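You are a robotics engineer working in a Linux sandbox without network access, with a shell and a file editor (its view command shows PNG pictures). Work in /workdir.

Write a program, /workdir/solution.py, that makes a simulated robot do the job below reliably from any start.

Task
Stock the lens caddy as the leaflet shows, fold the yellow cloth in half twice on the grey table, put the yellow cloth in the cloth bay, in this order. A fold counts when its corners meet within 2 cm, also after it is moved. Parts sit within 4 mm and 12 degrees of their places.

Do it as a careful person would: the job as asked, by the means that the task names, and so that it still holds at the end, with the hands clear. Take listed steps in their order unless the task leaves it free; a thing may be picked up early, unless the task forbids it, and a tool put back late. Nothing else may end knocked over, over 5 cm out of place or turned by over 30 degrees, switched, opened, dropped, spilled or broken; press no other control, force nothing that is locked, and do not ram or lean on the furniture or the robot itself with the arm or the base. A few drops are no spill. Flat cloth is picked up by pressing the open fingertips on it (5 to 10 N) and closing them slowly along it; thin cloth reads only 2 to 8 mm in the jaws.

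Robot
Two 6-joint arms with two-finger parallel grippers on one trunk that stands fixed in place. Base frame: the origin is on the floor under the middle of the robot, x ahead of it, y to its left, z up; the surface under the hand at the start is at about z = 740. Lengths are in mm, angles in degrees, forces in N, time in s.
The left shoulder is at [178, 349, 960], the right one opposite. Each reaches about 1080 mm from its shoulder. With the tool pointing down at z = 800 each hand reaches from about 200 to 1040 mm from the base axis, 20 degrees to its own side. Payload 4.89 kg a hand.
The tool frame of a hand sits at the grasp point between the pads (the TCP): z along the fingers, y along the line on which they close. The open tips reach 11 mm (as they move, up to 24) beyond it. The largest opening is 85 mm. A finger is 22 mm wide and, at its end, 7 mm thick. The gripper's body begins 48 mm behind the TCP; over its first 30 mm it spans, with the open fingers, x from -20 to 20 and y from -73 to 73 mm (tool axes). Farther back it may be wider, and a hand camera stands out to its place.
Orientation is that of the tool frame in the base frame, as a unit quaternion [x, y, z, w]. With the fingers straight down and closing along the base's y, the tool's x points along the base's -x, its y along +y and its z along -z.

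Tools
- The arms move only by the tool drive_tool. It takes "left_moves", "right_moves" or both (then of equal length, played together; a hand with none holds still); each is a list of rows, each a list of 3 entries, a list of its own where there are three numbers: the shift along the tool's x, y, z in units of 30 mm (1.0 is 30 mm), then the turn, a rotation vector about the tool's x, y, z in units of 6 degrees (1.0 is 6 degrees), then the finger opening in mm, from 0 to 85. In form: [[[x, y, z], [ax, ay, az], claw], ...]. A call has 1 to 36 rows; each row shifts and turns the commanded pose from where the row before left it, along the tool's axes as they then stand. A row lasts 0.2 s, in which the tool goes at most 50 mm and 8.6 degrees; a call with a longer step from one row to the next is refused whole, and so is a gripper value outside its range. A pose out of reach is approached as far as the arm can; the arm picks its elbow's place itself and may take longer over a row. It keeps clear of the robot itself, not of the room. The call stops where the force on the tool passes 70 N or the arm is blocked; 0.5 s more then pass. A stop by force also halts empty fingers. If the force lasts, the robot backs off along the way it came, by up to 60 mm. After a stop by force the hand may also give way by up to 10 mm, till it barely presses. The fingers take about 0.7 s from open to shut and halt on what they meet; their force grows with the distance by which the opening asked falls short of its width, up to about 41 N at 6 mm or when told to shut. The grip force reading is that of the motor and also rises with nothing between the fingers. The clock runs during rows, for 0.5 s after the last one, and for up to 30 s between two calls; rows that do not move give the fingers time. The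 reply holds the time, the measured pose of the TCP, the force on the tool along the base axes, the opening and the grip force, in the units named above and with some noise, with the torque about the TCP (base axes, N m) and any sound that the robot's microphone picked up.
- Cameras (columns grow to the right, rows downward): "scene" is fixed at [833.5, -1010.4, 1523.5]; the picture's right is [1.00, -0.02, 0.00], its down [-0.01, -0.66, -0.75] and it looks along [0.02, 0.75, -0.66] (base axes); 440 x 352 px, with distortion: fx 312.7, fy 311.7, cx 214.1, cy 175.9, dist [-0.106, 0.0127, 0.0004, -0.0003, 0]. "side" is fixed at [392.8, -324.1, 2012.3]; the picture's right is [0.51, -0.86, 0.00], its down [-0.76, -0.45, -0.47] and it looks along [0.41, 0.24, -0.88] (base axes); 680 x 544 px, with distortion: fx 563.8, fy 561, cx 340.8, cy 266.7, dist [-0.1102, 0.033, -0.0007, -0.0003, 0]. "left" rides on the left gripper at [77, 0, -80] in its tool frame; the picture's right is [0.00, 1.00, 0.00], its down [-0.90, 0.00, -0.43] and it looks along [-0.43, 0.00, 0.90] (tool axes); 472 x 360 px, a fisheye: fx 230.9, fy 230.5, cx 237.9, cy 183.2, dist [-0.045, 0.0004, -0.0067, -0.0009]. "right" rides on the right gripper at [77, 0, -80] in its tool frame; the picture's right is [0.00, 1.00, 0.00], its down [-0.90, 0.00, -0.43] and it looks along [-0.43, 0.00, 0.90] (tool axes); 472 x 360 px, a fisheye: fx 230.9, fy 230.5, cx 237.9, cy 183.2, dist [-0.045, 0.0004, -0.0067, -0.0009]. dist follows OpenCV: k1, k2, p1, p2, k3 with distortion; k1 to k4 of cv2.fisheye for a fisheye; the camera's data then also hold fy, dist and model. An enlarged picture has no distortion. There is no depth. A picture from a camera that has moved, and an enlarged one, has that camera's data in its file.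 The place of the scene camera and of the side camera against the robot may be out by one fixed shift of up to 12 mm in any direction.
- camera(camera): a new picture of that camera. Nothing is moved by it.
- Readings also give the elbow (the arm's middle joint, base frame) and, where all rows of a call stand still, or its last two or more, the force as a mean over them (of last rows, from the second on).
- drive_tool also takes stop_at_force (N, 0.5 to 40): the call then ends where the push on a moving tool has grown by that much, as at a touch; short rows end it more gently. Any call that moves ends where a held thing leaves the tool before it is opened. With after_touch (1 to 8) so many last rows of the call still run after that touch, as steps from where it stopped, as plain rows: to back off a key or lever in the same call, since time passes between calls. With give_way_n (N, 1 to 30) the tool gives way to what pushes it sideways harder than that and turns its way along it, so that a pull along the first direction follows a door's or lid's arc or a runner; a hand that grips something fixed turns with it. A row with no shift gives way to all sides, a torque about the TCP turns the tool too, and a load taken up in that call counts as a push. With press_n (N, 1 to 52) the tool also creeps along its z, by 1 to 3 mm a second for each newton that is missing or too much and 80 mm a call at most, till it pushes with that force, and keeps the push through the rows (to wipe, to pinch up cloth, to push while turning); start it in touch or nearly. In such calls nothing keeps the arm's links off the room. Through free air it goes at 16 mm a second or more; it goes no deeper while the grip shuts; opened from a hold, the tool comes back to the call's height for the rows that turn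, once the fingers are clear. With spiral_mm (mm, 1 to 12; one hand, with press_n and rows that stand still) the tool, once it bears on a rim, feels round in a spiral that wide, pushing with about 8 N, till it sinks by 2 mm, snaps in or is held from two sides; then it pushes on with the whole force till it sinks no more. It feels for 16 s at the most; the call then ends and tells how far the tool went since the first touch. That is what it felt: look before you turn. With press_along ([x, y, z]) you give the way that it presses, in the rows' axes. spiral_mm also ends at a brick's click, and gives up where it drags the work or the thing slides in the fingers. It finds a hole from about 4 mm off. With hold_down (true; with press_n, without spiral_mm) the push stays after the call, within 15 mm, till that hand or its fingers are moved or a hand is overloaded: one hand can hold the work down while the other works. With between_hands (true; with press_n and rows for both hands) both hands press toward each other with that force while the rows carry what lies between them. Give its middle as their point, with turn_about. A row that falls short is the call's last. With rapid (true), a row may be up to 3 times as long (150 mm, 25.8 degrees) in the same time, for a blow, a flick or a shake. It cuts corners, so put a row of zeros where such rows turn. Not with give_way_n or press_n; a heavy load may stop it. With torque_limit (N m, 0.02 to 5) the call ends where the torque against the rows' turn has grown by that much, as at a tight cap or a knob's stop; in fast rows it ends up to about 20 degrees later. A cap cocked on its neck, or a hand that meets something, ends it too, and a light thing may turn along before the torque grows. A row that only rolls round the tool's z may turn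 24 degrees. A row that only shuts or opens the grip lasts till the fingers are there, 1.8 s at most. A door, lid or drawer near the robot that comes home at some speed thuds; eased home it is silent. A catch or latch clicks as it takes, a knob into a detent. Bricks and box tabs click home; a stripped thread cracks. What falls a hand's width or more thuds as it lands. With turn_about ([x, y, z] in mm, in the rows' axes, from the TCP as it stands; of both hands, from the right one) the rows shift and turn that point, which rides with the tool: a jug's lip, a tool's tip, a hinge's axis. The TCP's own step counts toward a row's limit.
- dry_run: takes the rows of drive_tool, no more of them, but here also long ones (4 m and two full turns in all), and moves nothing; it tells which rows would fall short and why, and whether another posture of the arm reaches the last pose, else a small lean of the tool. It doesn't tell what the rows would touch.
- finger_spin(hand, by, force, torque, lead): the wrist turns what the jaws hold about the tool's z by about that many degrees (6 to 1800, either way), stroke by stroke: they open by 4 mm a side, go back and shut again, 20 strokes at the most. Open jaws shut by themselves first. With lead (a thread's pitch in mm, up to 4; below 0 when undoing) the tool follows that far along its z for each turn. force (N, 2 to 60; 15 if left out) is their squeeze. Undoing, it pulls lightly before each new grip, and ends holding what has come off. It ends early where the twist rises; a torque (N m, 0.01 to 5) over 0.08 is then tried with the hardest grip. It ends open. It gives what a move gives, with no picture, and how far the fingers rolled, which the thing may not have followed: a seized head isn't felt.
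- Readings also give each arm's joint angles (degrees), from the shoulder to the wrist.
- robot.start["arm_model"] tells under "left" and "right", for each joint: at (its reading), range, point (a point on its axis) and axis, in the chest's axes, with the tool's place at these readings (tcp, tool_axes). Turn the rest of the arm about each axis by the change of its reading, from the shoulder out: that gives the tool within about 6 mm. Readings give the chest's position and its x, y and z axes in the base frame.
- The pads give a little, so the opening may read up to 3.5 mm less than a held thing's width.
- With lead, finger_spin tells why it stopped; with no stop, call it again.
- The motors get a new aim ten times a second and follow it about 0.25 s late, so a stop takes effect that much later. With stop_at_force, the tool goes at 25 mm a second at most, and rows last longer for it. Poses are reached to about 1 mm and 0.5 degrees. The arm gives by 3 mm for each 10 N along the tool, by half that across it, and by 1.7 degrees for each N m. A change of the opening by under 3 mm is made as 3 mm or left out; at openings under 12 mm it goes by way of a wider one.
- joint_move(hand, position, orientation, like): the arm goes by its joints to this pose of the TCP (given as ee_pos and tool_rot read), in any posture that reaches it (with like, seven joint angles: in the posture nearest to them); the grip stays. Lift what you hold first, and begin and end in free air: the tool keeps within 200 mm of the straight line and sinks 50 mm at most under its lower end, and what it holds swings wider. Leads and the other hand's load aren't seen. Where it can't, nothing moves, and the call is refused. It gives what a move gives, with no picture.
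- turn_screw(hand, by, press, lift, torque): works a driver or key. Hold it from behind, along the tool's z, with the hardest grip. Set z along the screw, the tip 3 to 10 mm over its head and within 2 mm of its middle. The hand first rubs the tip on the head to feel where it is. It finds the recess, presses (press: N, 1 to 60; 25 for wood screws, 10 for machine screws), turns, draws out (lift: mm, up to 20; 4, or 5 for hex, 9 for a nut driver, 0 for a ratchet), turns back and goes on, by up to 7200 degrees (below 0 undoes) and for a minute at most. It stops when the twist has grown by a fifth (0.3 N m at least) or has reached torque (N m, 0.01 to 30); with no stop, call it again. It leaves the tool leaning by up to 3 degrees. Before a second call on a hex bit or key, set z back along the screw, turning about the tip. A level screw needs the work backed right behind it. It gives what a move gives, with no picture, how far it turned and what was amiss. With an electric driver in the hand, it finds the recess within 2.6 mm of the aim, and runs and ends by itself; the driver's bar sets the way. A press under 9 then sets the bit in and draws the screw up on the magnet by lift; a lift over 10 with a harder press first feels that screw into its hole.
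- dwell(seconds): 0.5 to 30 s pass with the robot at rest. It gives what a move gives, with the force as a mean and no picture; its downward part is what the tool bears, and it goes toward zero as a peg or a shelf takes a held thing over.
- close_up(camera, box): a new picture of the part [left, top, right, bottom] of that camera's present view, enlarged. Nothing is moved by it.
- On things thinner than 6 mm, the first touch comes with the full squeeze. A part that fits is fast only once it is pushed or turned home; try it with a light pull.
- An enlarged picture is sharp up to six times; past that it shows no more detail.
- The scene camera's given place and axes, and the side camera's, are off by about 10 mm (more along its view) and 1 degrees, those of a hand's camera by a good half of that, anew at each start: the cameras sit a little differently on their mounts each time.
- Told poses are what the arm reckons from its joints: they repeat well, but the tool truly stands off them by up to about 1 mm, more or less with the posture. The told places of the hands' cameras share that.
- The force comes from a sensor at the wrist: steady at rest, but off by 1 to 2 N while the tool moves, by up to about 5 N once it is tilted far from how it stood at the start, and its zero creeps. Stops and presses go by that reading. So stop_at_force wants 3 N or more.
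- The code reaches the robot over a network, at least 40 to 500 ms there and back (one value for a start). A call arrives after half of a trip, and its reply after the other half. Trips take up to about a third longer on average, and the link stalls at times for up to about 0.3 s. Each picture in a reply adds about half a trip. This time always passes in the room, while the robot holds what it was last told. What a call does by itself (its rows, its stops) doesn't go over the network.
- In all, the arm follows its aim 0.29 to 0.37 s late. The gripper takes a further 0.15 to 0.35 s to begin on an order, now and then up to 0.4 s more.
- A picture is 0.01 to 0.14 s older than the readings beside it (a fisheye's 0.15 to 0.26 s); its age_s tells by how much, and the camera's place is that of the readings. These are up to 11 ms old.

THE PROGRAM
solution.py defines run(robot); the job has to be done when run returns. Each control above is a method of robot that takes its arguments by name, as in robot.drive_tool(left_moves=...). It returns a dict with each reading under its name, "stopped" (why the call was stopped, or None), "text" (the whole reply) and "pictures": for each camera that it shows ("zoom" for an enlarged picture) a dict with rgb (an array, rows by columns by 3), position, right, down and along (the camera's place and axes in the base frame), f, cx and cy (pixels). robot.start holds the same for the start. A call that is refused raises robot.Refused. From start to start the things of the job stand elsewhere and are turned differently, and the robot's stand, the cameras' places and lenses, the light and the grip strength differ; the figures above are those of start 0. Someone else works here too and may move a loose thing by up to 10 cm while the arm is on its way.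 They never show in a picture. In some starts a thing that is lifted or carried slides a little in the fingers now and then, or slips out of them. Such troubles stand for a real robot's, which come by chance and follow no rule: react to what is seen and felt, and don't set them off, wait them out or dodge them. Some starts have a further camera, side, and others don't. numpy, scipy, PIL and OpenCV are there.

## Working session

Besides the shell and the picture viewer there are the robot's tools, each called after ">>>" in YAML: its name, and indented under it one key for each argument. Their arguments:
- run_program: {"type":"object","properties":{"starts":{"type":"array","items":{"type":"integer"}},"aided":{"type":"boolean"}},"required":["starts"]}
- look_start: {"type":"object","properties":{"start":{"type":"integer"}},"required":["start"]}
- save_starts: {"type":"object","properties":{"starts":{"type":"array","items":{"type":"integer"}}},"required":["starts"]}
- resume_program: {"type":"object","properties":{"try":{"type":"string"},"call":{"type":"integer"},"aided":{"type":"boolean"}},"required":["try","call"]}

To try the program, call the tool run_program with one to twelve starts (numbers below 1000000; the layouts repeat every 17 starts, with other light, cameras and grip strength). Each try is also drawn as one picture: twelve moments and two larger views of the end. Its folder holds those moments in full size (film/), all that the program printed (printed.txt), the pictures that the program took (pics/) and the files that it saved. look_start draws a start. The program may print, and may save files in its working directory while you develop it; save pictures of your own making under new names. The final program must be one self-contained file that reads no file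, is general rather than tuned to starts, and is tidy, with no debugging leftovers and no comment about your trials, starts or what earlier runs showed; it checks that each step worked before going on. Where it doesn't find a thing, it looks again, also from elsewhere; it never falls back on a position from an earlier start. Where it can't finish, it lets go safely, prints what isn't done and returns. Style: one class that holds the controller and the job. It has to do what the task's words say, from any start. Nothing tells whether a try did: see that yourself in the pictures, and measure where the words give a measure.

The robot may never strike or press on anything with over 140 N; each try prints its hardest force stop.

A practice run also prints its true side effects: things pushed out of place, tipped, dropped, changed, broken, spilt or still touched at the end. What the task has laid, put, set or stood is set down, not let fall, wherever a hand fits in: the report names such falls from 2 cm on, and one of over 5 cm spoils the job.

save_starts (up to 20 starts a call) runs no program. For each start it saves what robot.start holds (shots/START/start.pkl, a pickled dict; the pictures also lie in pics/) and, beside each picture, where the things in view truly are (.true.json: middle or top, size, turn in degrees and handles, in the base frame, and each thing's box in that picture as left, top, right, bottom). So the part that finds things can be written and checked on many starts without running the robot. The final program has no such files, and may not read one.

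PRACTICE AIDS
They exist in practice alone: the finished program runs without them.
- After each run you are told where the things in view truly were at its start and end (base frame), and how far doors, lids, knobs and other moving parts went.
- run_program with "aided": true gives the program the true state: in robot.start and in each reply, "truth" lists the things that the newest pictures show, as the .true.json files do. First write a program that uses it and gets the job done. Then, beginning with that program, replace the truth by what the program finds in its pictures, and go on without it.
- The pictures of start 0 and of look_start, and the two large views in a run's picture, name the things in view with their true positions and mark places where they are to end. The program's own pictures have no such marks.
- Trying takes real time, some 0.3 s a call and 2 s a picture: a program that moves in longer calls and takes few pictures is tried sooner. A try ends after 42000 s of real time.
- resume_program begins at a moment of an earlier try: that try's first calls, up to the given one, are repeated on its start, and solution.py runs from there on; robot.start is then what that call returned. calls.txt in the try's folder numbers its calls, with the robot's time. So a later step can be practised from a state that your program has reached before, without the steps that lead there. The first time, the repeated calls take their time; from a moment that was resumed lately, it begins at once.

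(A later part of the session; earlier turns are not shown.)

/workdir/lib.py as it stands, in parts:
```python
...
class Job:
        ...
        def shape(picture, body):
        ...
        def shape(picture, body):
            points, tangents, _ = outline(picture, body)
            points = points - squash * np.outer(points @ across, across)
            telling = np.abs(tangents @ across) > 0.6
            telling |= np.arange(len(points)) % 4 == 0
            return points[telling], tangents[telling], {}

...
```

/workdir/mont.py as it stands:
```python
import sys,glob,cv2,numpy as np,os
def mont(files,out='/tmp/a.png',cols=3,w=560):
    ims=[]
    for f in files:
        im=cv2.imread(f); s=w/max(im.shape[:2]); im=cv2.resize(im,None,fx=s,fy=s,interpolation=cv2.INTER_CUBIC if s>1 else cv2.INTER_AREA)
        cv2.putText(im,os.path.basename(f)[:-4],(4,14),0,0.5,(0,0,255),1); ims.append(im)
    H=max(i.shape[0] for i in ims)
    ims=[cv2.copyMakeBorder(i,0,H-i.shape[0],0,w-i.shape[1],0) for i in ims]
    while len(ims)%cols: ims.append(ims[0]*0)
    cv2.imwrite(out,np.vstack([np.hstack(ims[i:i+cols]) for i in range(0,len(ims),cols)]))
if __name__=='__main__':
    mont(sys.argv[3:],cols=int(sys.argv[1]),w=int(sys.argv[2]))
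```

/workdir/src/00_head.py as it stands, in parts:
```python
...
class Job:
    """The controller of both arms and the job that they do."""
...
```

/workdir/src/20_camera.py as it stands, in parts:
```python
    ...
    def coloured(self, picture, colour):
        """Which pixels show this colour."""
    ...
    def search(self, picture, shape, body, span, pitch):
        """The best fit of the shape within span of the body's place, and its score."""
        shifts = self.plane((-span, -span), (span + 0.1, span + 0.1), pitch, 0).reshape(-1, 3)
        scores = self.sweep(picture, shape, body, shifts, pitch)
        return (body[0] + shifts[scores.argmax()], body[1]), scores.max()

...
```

```bash
cd /workdir && grep -h -B1 'HELD' runs/04[3-7]*/log.txt | grep -v '^--' | paste - - | python3 -c "
import sys,re,numpy as np
n=0
for l in sys.stdin:
    m=re.search(r'held (.*?) (-?\d\.\d\d) (\d\.\d\d) (\[.*?\]) (-?\d+) .*true-prior (\[.*?\]) true-fit (\[.*?\]) tilt true (\S+) prior (\S+) fit (\S+)',l)
    if not m: continue
    n+=1
    name,sc,q,sl,t,tp,tf,tt,pt,ft=m.groups()
    tp=np.array(eval(tp));tf=np.array(eval(tf))
    if int(t) or abs(float(tt)-float(pt))>3 or np.abs(tp).max()>2.8 or np.abs(tf).max()>2.8 or float(sc)<0.5: print(name,sc,q,sl,'tilt',t,'tp',tp,'tf',tf,'true',tt,'prior',pt,'fit',ft)
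print(n)
"; python3 mont.py 3 520 runs/047_start80/n072* runs/047_start80/n074* runs/047_start80/n076* runs/047_start81/n071* runs/047_start81/n073* runs/047_start81/n074*
```

```text
spare lens 0.82 0.67 [-2.4,0.0,5.1] tilt 0 tp [ 0.5  0.5 -0.2] tf [-0.6  2.7  4.8] true 0 prior 0.34 fit 0.34
spare lens 0.82 0.75 [-0.3,-0.0,0.2] tilt 0 tp [-0.8  2.8  5.3] tf [-0.9  3.1  5.6] true 0 prior 0.44 fit 0.44
spare lens 0.78 0.72 [-0.1,0.0,0.0] tilt 0 tp [-0.9  3.1  5.4] tf [-0.9  3.1  5.4] true 0 prior 0.23 fit 0.23
spare lens 0.69 0.51 [-4.7,-0.0,0.7] tilt 0 tp [ 0.6 -3.4  0.4] tf [-0.4  0.7  2.7] true 25 prior 30.41 fit 30.41
spare lens 0.78 0.51 [0.8,0.0,-1.0] tilt 0 tp [-1.1 -1.   2.7] tf [-0.1 -0.8  1.8] true 8 prior 0.19 fit 0.19
lens fluid bottle 0.95 0.98 [0.2,-0.0,3.2] tilt 0 tp [-0.4  1.1 -3.3] tf [-0.4  1.  -0.1] true 0 prior 0.11 fit 0.11
spare lens 0.82 0.63 [-1.7,0.0,4.2] tilt 0 tp [-0.1  0.9 -0.2] tf [-0.8  2.4  4. ] true 0 prior 0.06 fit 0.06
spare lens 0.85 0.86 [2.0,0.0,-5.0] tilt 0 tp [-0.7  2.8  4.4] tf [ 0.1  1.  -0.6] true 0 prior 0.30 fit 0.30
spare lens 0.82 0.64 [-1.8,0.0,4.8] tilt 0 tp [-1.2  0.2  0.1] tf [-2.9 -0.3  4.9] true 0 prior 0.24 fit 0.24
spare lens 0.90 0.91 [2.1,-0.0,-5.1] tilt 0 tp [-2.3 -0.4  5. ] tf [-0.3  0.2 -0.1] true 0 prior 0.24 fit 0.24
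spare lens 0.78 0.55 [-1.4,0.0,3.0] tilt 0 tp [-0.2  0.9 -0.1] tf [-0.9  2.2  2.9] true 0 prior 0.14 fit 0.14
spare lens 0.80 0.73 [-1.3,0.0,2.3] tilt 0 tp [-1.4  2.2  2.4] tf [-2.   3.4  4.7] true 1 prior 0.47 fit 0.47
spare lens 0.84 0.77 [0.2,-0.0,-0.6] tilt 0 tp [-2.1  2.6  5.1] tf [-1.9  2.4  4.6] true 0 prior 0.11 fit 0.11
spare lens 0.86 0.89 [-2.1,-0.0,4.4] tilt 0 tp [-0.9  0.2 -0.5] tf [-2.9  0.6  3.9] true 0 prior 0.24 fit 0.24
spare lens 0.88 0.78 [-0.2,-0.0,0.1] tilt 0 tp [-2.9  0.8  4.6] tf [-3.2  0.9  4.8] true 0 prior 0.24 fit 0.24
spare lens 0.67 0.57 [-1.3,0.0,2.6] tilt 0 tp [-0.9 -0.2  0.1] tf [-2.1  0.2  2.7] true 22 prior 16.75 fit 16.75
spare lens 0.86 0.67 [-0.3,-0.0,0.1] tilt 0 tp [-2.6  0.8  2. ] tf [-2.8  0.9  2. ] true 6 prior 0.26 fit 0.26
wipes tin 0.81 0.88 [1.3,-0.0,4.9] tilt 0 tp [-1.  -0.  -6.2] tf [ 0.3 -0.3 -1.3] true 1 prior 0.27 fit 0.27
swab tube 0.78 0.74 [-4.0,0.0,13.3] tilt 0 tp [  2.   -2.9 -11.9] tf [-0.5  0.2  1.5] true 1 prior 0.45 fit 0.45
spare lens 0.80 0.62 [-1.7,0.0,5.1] tilt 0 tp [-0.4  1.3 -0.1] tf [-1.3  2.8  5. ] true 0 prior 0.20 fit 0.20
spare lens 0.81 0.72 [-0.3,-0.0,-0.4] tilt 0 tp [-1.5  2.7  5.6] tf [-1.7  2.9  5.2] true 1 prior 0.63 fit 0.63
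spare lens 0.77 0.89 [2.6,-0.0,-5.6] tilt 0 tp [-1.8  2.2  4.8] tf [-0.5 -0.2 -0.8] true 0 prior 0.20 fit 0.20
lens brush 0.47 0.58 [-2.7,-0.0,2.0] tilt 0 tp [ 0.8  0.1 -0.4] tf [ 0.6 -0.   3. ] true 90 prior 91.73 fit 91.73
lens brush 0.64 0.74 [-0.7,-0.0,0.9] tilt 0 tp [-1.9 -0.4  0.6] tf [-3.1 -0.4  0.8] true 3 prior 0.41 fit 0.41
inspection torch 0.66 1.00 [5.0,0.0,1.8] tilt 6 tp [-1.4  1.   0.7] tf [-0.7  1.   2.7] true 0 prior 0.30 fit 6.91
inspection torch 0.58 0.90 [5.4,0.0,-5.2] tilt 0 tp [-0.7  0.5  2.7] tf [ 5.3  0.3 -1.8] true 7 prior 0.25 fit 0.25
spare lens 0.81 0.67 [0.4,0.0,5.4] tilt 0 tp [-1.5  1.1 -5.6] tf [-1.4  0.7 -0.2] true 0 prior 0.16 fit 0.16
wipes tin 0.58 0.91 [-2.4,-0.0,2.8] tilt -6 tp [ 0.6 -1.3 -0.6] tf [-1.   0.5 -0.6] true 3 prior 0.21 fit 2.73
inspection torch 0.71 1.00 [-0.4,0.0,5.6] tilt 0 tp [-1.3  0.1 -5.1] tf [-1.7  0.   0.5] true 0 prior 0.23 fit 0.23
inspection torch 0.75 1.00 [6.4,0.0,-0.3] tilt 6 tp [-1.2 -0.8  1. ] tf [ 1.2 -0.1  0.9] true 0 prior 0.17 fit 5.83
inspection torch 0.59 0.75 [1.7,0.0,5.9] tilt 0 tp [0.8 0.2 1. ] tf [1.8 0.5 7.1] true 6 prior 0.17 fit 0.17
air blower 0.70 0.76 [-0.3,-0.0,5.9] tilt 0 tp [ 0.3  0.1 -5.1] tf [-0.   0.2  0.8] true 0 prior 0.24 fit 0.24
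800
```

View /tmp/a.png

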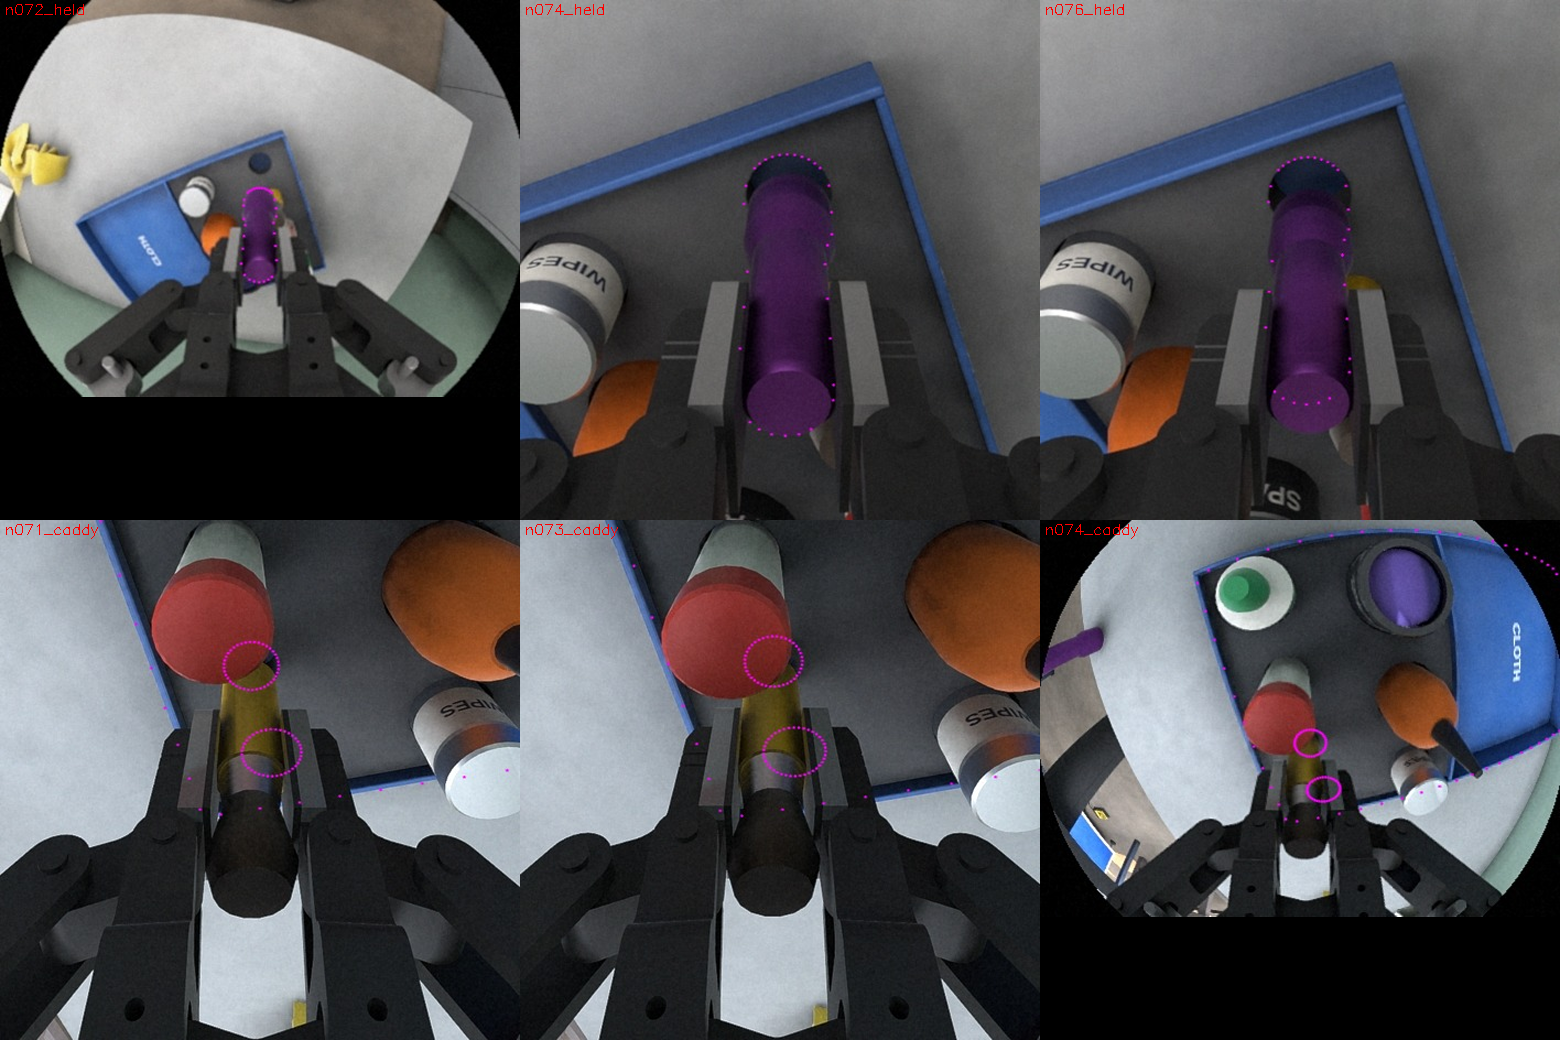

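```bash
cd /workdir && awk '$2>=2050' runs/047_start73/log.txt | grep -E 'STEP|SIDE|slid|CL STATE' | cut -c7-200 | head -40; cat t71.py | head -30
```

```text
2054.6 c926  CL STATE [[814, -25, 743], [574, -68, 741], [594, -283, 741], [826, -270, 748]] 758.00 0.86 sides [245.0,244.0,216.0,232.0] diag [339.0,323.0]
2054.6 c926  SIDE [[572.5,-57.8],[597.2,-281.2]] [1.9,0.7,0.0,0.5,0.4] true [10.4,3.7]
2054.6 c926  SIDE [[812.6,-26.8],[572.5,-57.8]] [0.4,0.8,0.0,0.8,0.2] true [2.3,10.4]
2054.6 c926  SIDE [[826.9,-271.3],[597.2,-281.2]] [1.5,0.9,1.5,0.5,0.7] true [1.6,3.7]
2054.6 c926  SIDE [[812.6,-26.8],[826.9,-271.3]] [0.1,0.6,0.2,0.3,0.3] true [2.3,1.6]
2054.6 c926  STEP offer 5 0.90
2054.6 c926  slide left 3.92 [701.8,-156.9,754.1,-176.6,0.0,0.0] [731.5,-176.0,754.1,-176.6,0.0,0.0] [731.5,-176.0,754.1,0.0,0.0,0.0] [651.6,-159.1,754.1,0.0,0.0,0.0]
2083.5 c935  CL slid [[533, -264, 743], [778, -259, 741], [772, -49, 741], [590, -27, 750]] 772.00 0.79 sides [244.0,245.0,210.0,184.0] diag [321.0,299.0]
2083.5 c935  slid [0.9,-0.7,-2.3,-0.0,-0.0,0.0] [1.0, -1.3, 8.7]
2101.1 c945  CL STATE [[531, -263, 742], [775, -258, 741], [770, -48, 741], [588, -26, 750]] 771.00 0.79 sides [244.0,244.0,210.0,184.0] diag [321.0,298.0]
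2101.1 c945  SIDE [[588.9,-26.3],[532.2,-263.2]] [0.2,0.5,0.0,0.2,0.0] true [1.0,1.2]
2101.1 c945  SIDE [[532.2,-263.2],[776.6,-268.9]] [0.2,1.1,1.1,1.2,0.6] true [1.2,11.0]
2101.1 c945  SIDE [[588.9,-26.3],[770.4,-49.8]] [5.7,0.9,0.0,0.5,1.1] true [1.0,1.9]
2101.1 c945  SIDE [[770.4,-49.8],[776.6,-268.9]] [2.5,0.7,0.7,0.3,0.4] true [1.9,11.0]
2101.1 c945  STEP draw_in 6 0.82
2101.1 c945  slide right 0.41 [665.0,-161.9,754.1,-13.5,0.0,0.0] [709.3,-161.9,754.1,-13.5,0.0,0.0]
2114.4 c952  CL slid [[568, -280, 742], [813, -261, 741], [813, -46, 741], [581, -36, 748]] 759.00 0.87 sides [244.0,246.0,215.0,232.0] diag [339.0,323.0]
2114.4 c952  slid [0.1,-0.0,-0.5,-0.1,-0.2,-0.0] [-1.6, 0.7, 9.0]
2126.3 c961  CL STATE [[568, -281, 742], [813, -261, 741], [813, -46, 741], [581, -36, 748]] 759.00 0.87 sides [245.0,246.0,215.0,232.0] diag [339.0,323.0]
2126.3 c961  SIDE [[581.6,-35.8],[569.2,-279.5]] [0.2,0.3,0.0,0.2,0.0] true [0.6,1.9]
2126.3 c961  SIDE [[813.9,-271.9],[569.2,-279.5]] [0.1,0.5,0.0,0.5,0.4] true [10.9,1.9]
2126.3 c961  SIDE [[581.6,-35.8],[811.6,-47.6]] [1.4,0.7,0.0,0.5,0.1] true [0.6,2.1]
2126.3 c961  SIDE [[811.6,-47.6],[813.9,-271.9]] [2.0,0.7,0.1,0.3,0.7] true [2.1,10.9]
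2126.3 c961  STEP offer 7 0.92
2126.3 c961  slide right 0.21 [693.4,-159.6,754.1,-2.9,0.0,0.0] [651.4,-155.9,754.1,-0.0,0.0,0.0]
2139.8 c968  CL slid [[534, -272, 740], [783, -250, 741], [768, -38, 741], [573, -29, 750]] 770.00 0.82 sides [246.0,250.0,213.0,195.0] diag [331.0,305.0]
2139.8 c968  slid [0.9,-0.9,-0.4,-0.2,0.2,0.1] [2.4, 0.7, 8.8]
2151.7 c977  CL STATE [[534, -272, 740], [782, -250, 741], [767, -37, 741], [573, -29, 750]] 770.00 0.82 sides [246.0,249.0,214.0,194.0] diag [331.0,304.0]
2151.7 c977  SIDE [[573.4,-29.1],[534.9,-271.9]] [0.0,0.3,0.0,0.2,0.0] true [0.5,0.9]
2151.7 c977  SIDE [[783.8,-260.7],[534.9,-271.9]] [0.3,0.8,0.0,0.9,0.3] true [10.8,0.9]
2151.7 c977  SIDE [[573.4,-29.1],[766.9,-40.2]] [4.8,0.8,0.0,0.5,1.0] true [0.5,3.2]
2151.7 c977  SIDE [[766.9,-40.2],[783.8,-260.7]] [2.3,0.7,0.0,0.4,0.3] true [3.2,10.8]
2151.7 c977  STEP draw_in 8 0.86
2151.7 c977  slide right 0.35 [663.4,-158.3,754.1,-9.0,0.0,0.0] [705.2,-158.3,754.1,-9.0,0.0,0.0]
2165.2 c984  CL slid [[575, -286, 743], [818, -252, 741], [808, -37, 741], [567, -42, 748]] 754.00 0.89 sides [244.0,245.0,215.0,241.0] diag [341.0,327.0]
2165.2 c984  slid [-0.4,0.4,-0.6,-0.3,-0.0,0.1] [-1.1, 0.5, 9.4]
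2177.0 c993  CL STATE [[575, -286, 743], [818, -252, 741], [808, -37, 741], [567, -42, 748]] 754.00 0.89 sides [244.0,245.0,215.0,241.0] diag [341.0,327.0]
2177.0 c993  SIDE [[567.5,-42.3],[576.3,-285.1]] [0.3,0.4,0.0,0.1,0.0] true [0.6,1.6]
2177.0 c993  SIDE [[806.6,-39.2],[567.5,-42.3]] [0.7,0.6,0.0,0.6,0.1] true [2.6,0.6]
2177.0 c993  SIDE [[819.9,-262.4],[576.3,-285.1]] [0.1,0.5,0.0,0.5,0.3] true [10.6,1.6]
from devlib import *
import cv2,glob,sys
ims=[]
for s in sys.argv[2:]:
    s,_,i=s.partition(':'); f=sorted(glob.glob(f'runs/{sys.argv[1]}_start{s}/k*_cloth.pkl'))[int(i or -1)]
    d=pickle.load(open(f,'rb')); p=d['p'][0]; im=np.ascontiguousarray(p['rgb'][...,::-1])
    for n,q in zip('abcd',d['t']['own_corners']):
        u=Job.project(p,np.array(q,float)); cv2.circle(im,(int(u[0]),int(u[1])),3,(255,0,0),1); cv2.putText(im,n,(int(u[0])+4,int(u[1])),0,.4,(0,0,255),1)
    cv2.imwrite(f'/tmp/x{s}_{i}.jpg',im); ims.append(f'/tmp/x{s}_{i}.jpg')
from mont import mont; mont(ims,cols=4,w=450)
```

```bash
cd /workdir && python3 t71.py 047 73:4 73:5 73:6 73:7 78:2 78:3 72:4 79:4
```

```text
(no output)
```

View /tmp/a.png

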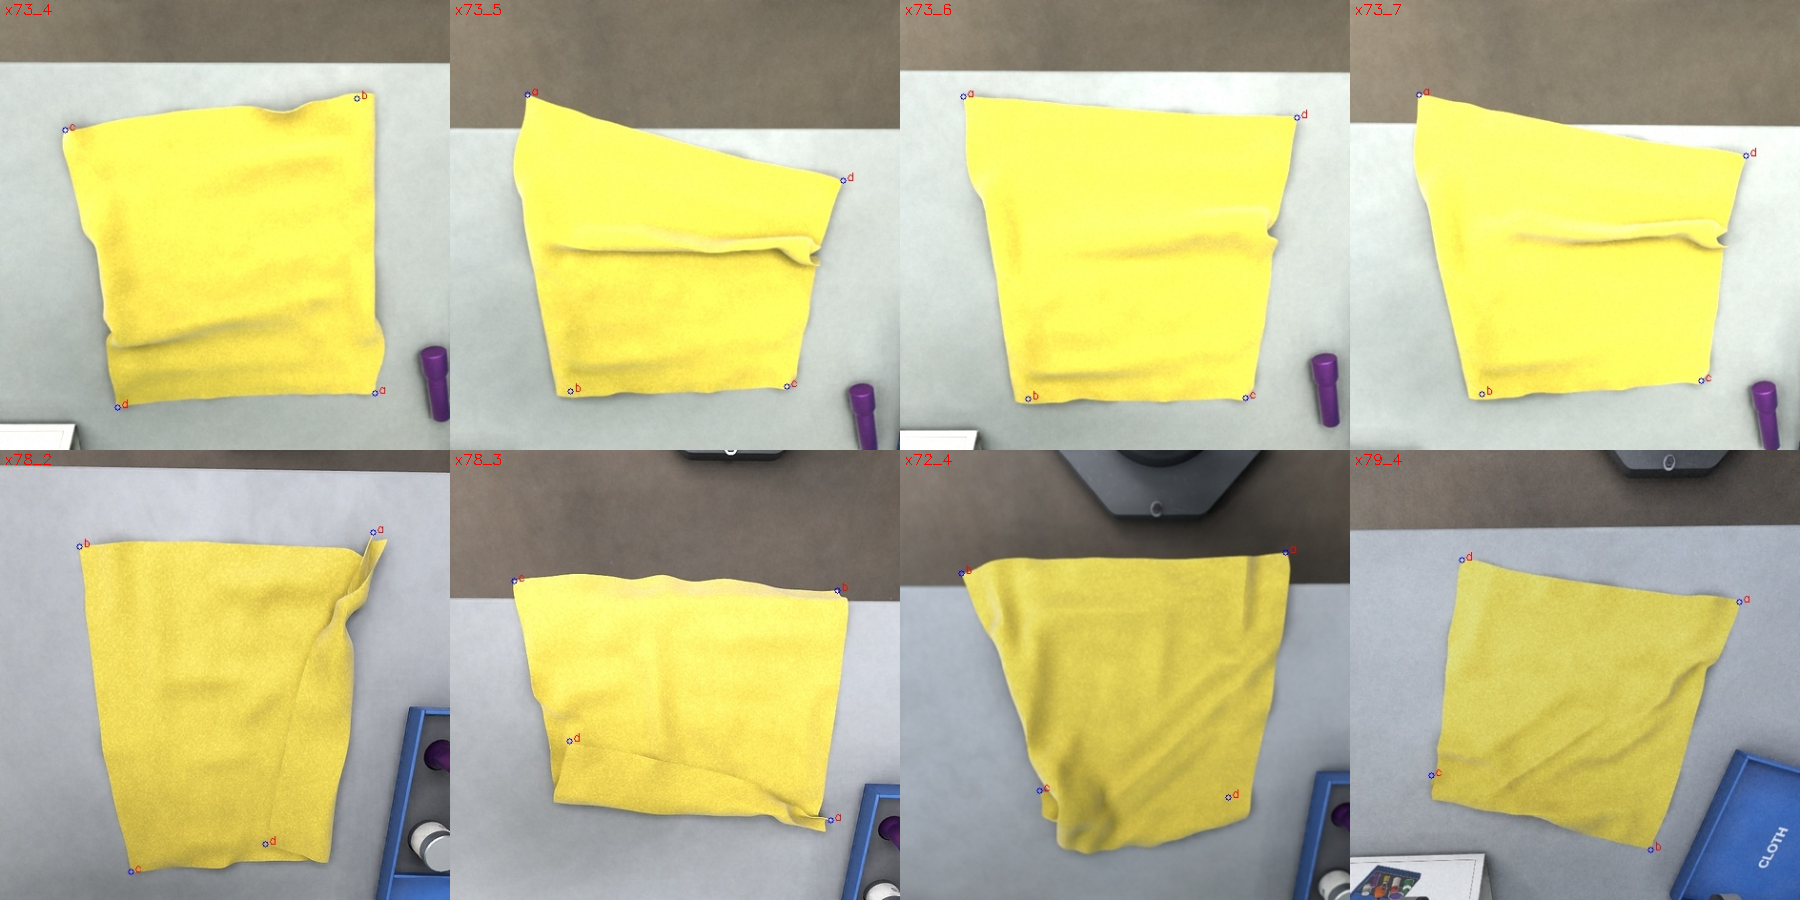

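```bash
cd /workdir && cat > t76.py <<'E'
from devlib import *
import cv2,glob,sys
ims=[]
for f in sys.argv[1:]:
    rgb=cv2.imread(f)[...,::-1].astype(np.float32)
    rows,cols=np.indices(rgb.shape[:2]); hidden=np.hypot(cols-238,rows-183)>228
    shown=rgb[~hidden]
    grey = shown[(np.ptp(shown, axis=1) < 0.2 * shown.max(1)) & (shown @ [1, -1.84, 1] > 0) & (shown.max(1) < 250)]
    n=len(grey); grey = grey[grey.sum(1) > 0.6 * np.percentile(grey.sum(1), 90)]; g=np.median(grey,0)
    p=dict(rgb=rgb,tone=cv2.GaussianBlur(rgb,(0,0),.7)/g.astype(np.float32)); p['hsv']=cv2.cvtColor(p['tone'],cv2.COLOR_RGB2HSV)
    y=Job.coloured(None,p,'yellow'); print(f,g,n,len(grey))
    im=rgb.copy(); im[y]=[255,0,255]; o='/tmp/y%d.jpg'%len(ims); cv2.imwrite(o,im[...,::-1]); ims.append(o)
from mont import mont; mont(ims,cols=4,w=420)
E
python3 t76.py runs/047_start76/n084_* runs/047_start76/n088_* runs/047_start77/n090_* runs/047_start77/n118* runs/047_start77/n122* $(ls runs/047_start83/n*unshifted* | head -3)
```

```text
runs/047_start76/n084_unshifted.jpg [239. 234. 221.] 37078 18577
runs/047_start76/n088_unshifted.jpg [231. 226. 213.] 44788 26487
runs/047_start77/n090_unshifted.jpg [238. 238. 225.] 44818 26002
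runs/047_start77/n118_unshifted.jpg [229. 229. 216.] 51547 31861
runs/047_start77/n122_unshifted.jpg [233. 233. 220.] 49743 30377
runs/047_start83/n081_unshifted.jpg [161. 148. 139.] 45654 28093
runs/047_start83/n085_unshifted.jpg [238. 240. 237.] 61990 28559
runs/047_start83/n090_unshifted.jpg [170. 158. 141.] 45830 21356[ WARN:0@0.302] global loadsave.cpp:1063 imwrite_ Unsupported depth image for selected encoder is fallbacked to CV_8U.
```

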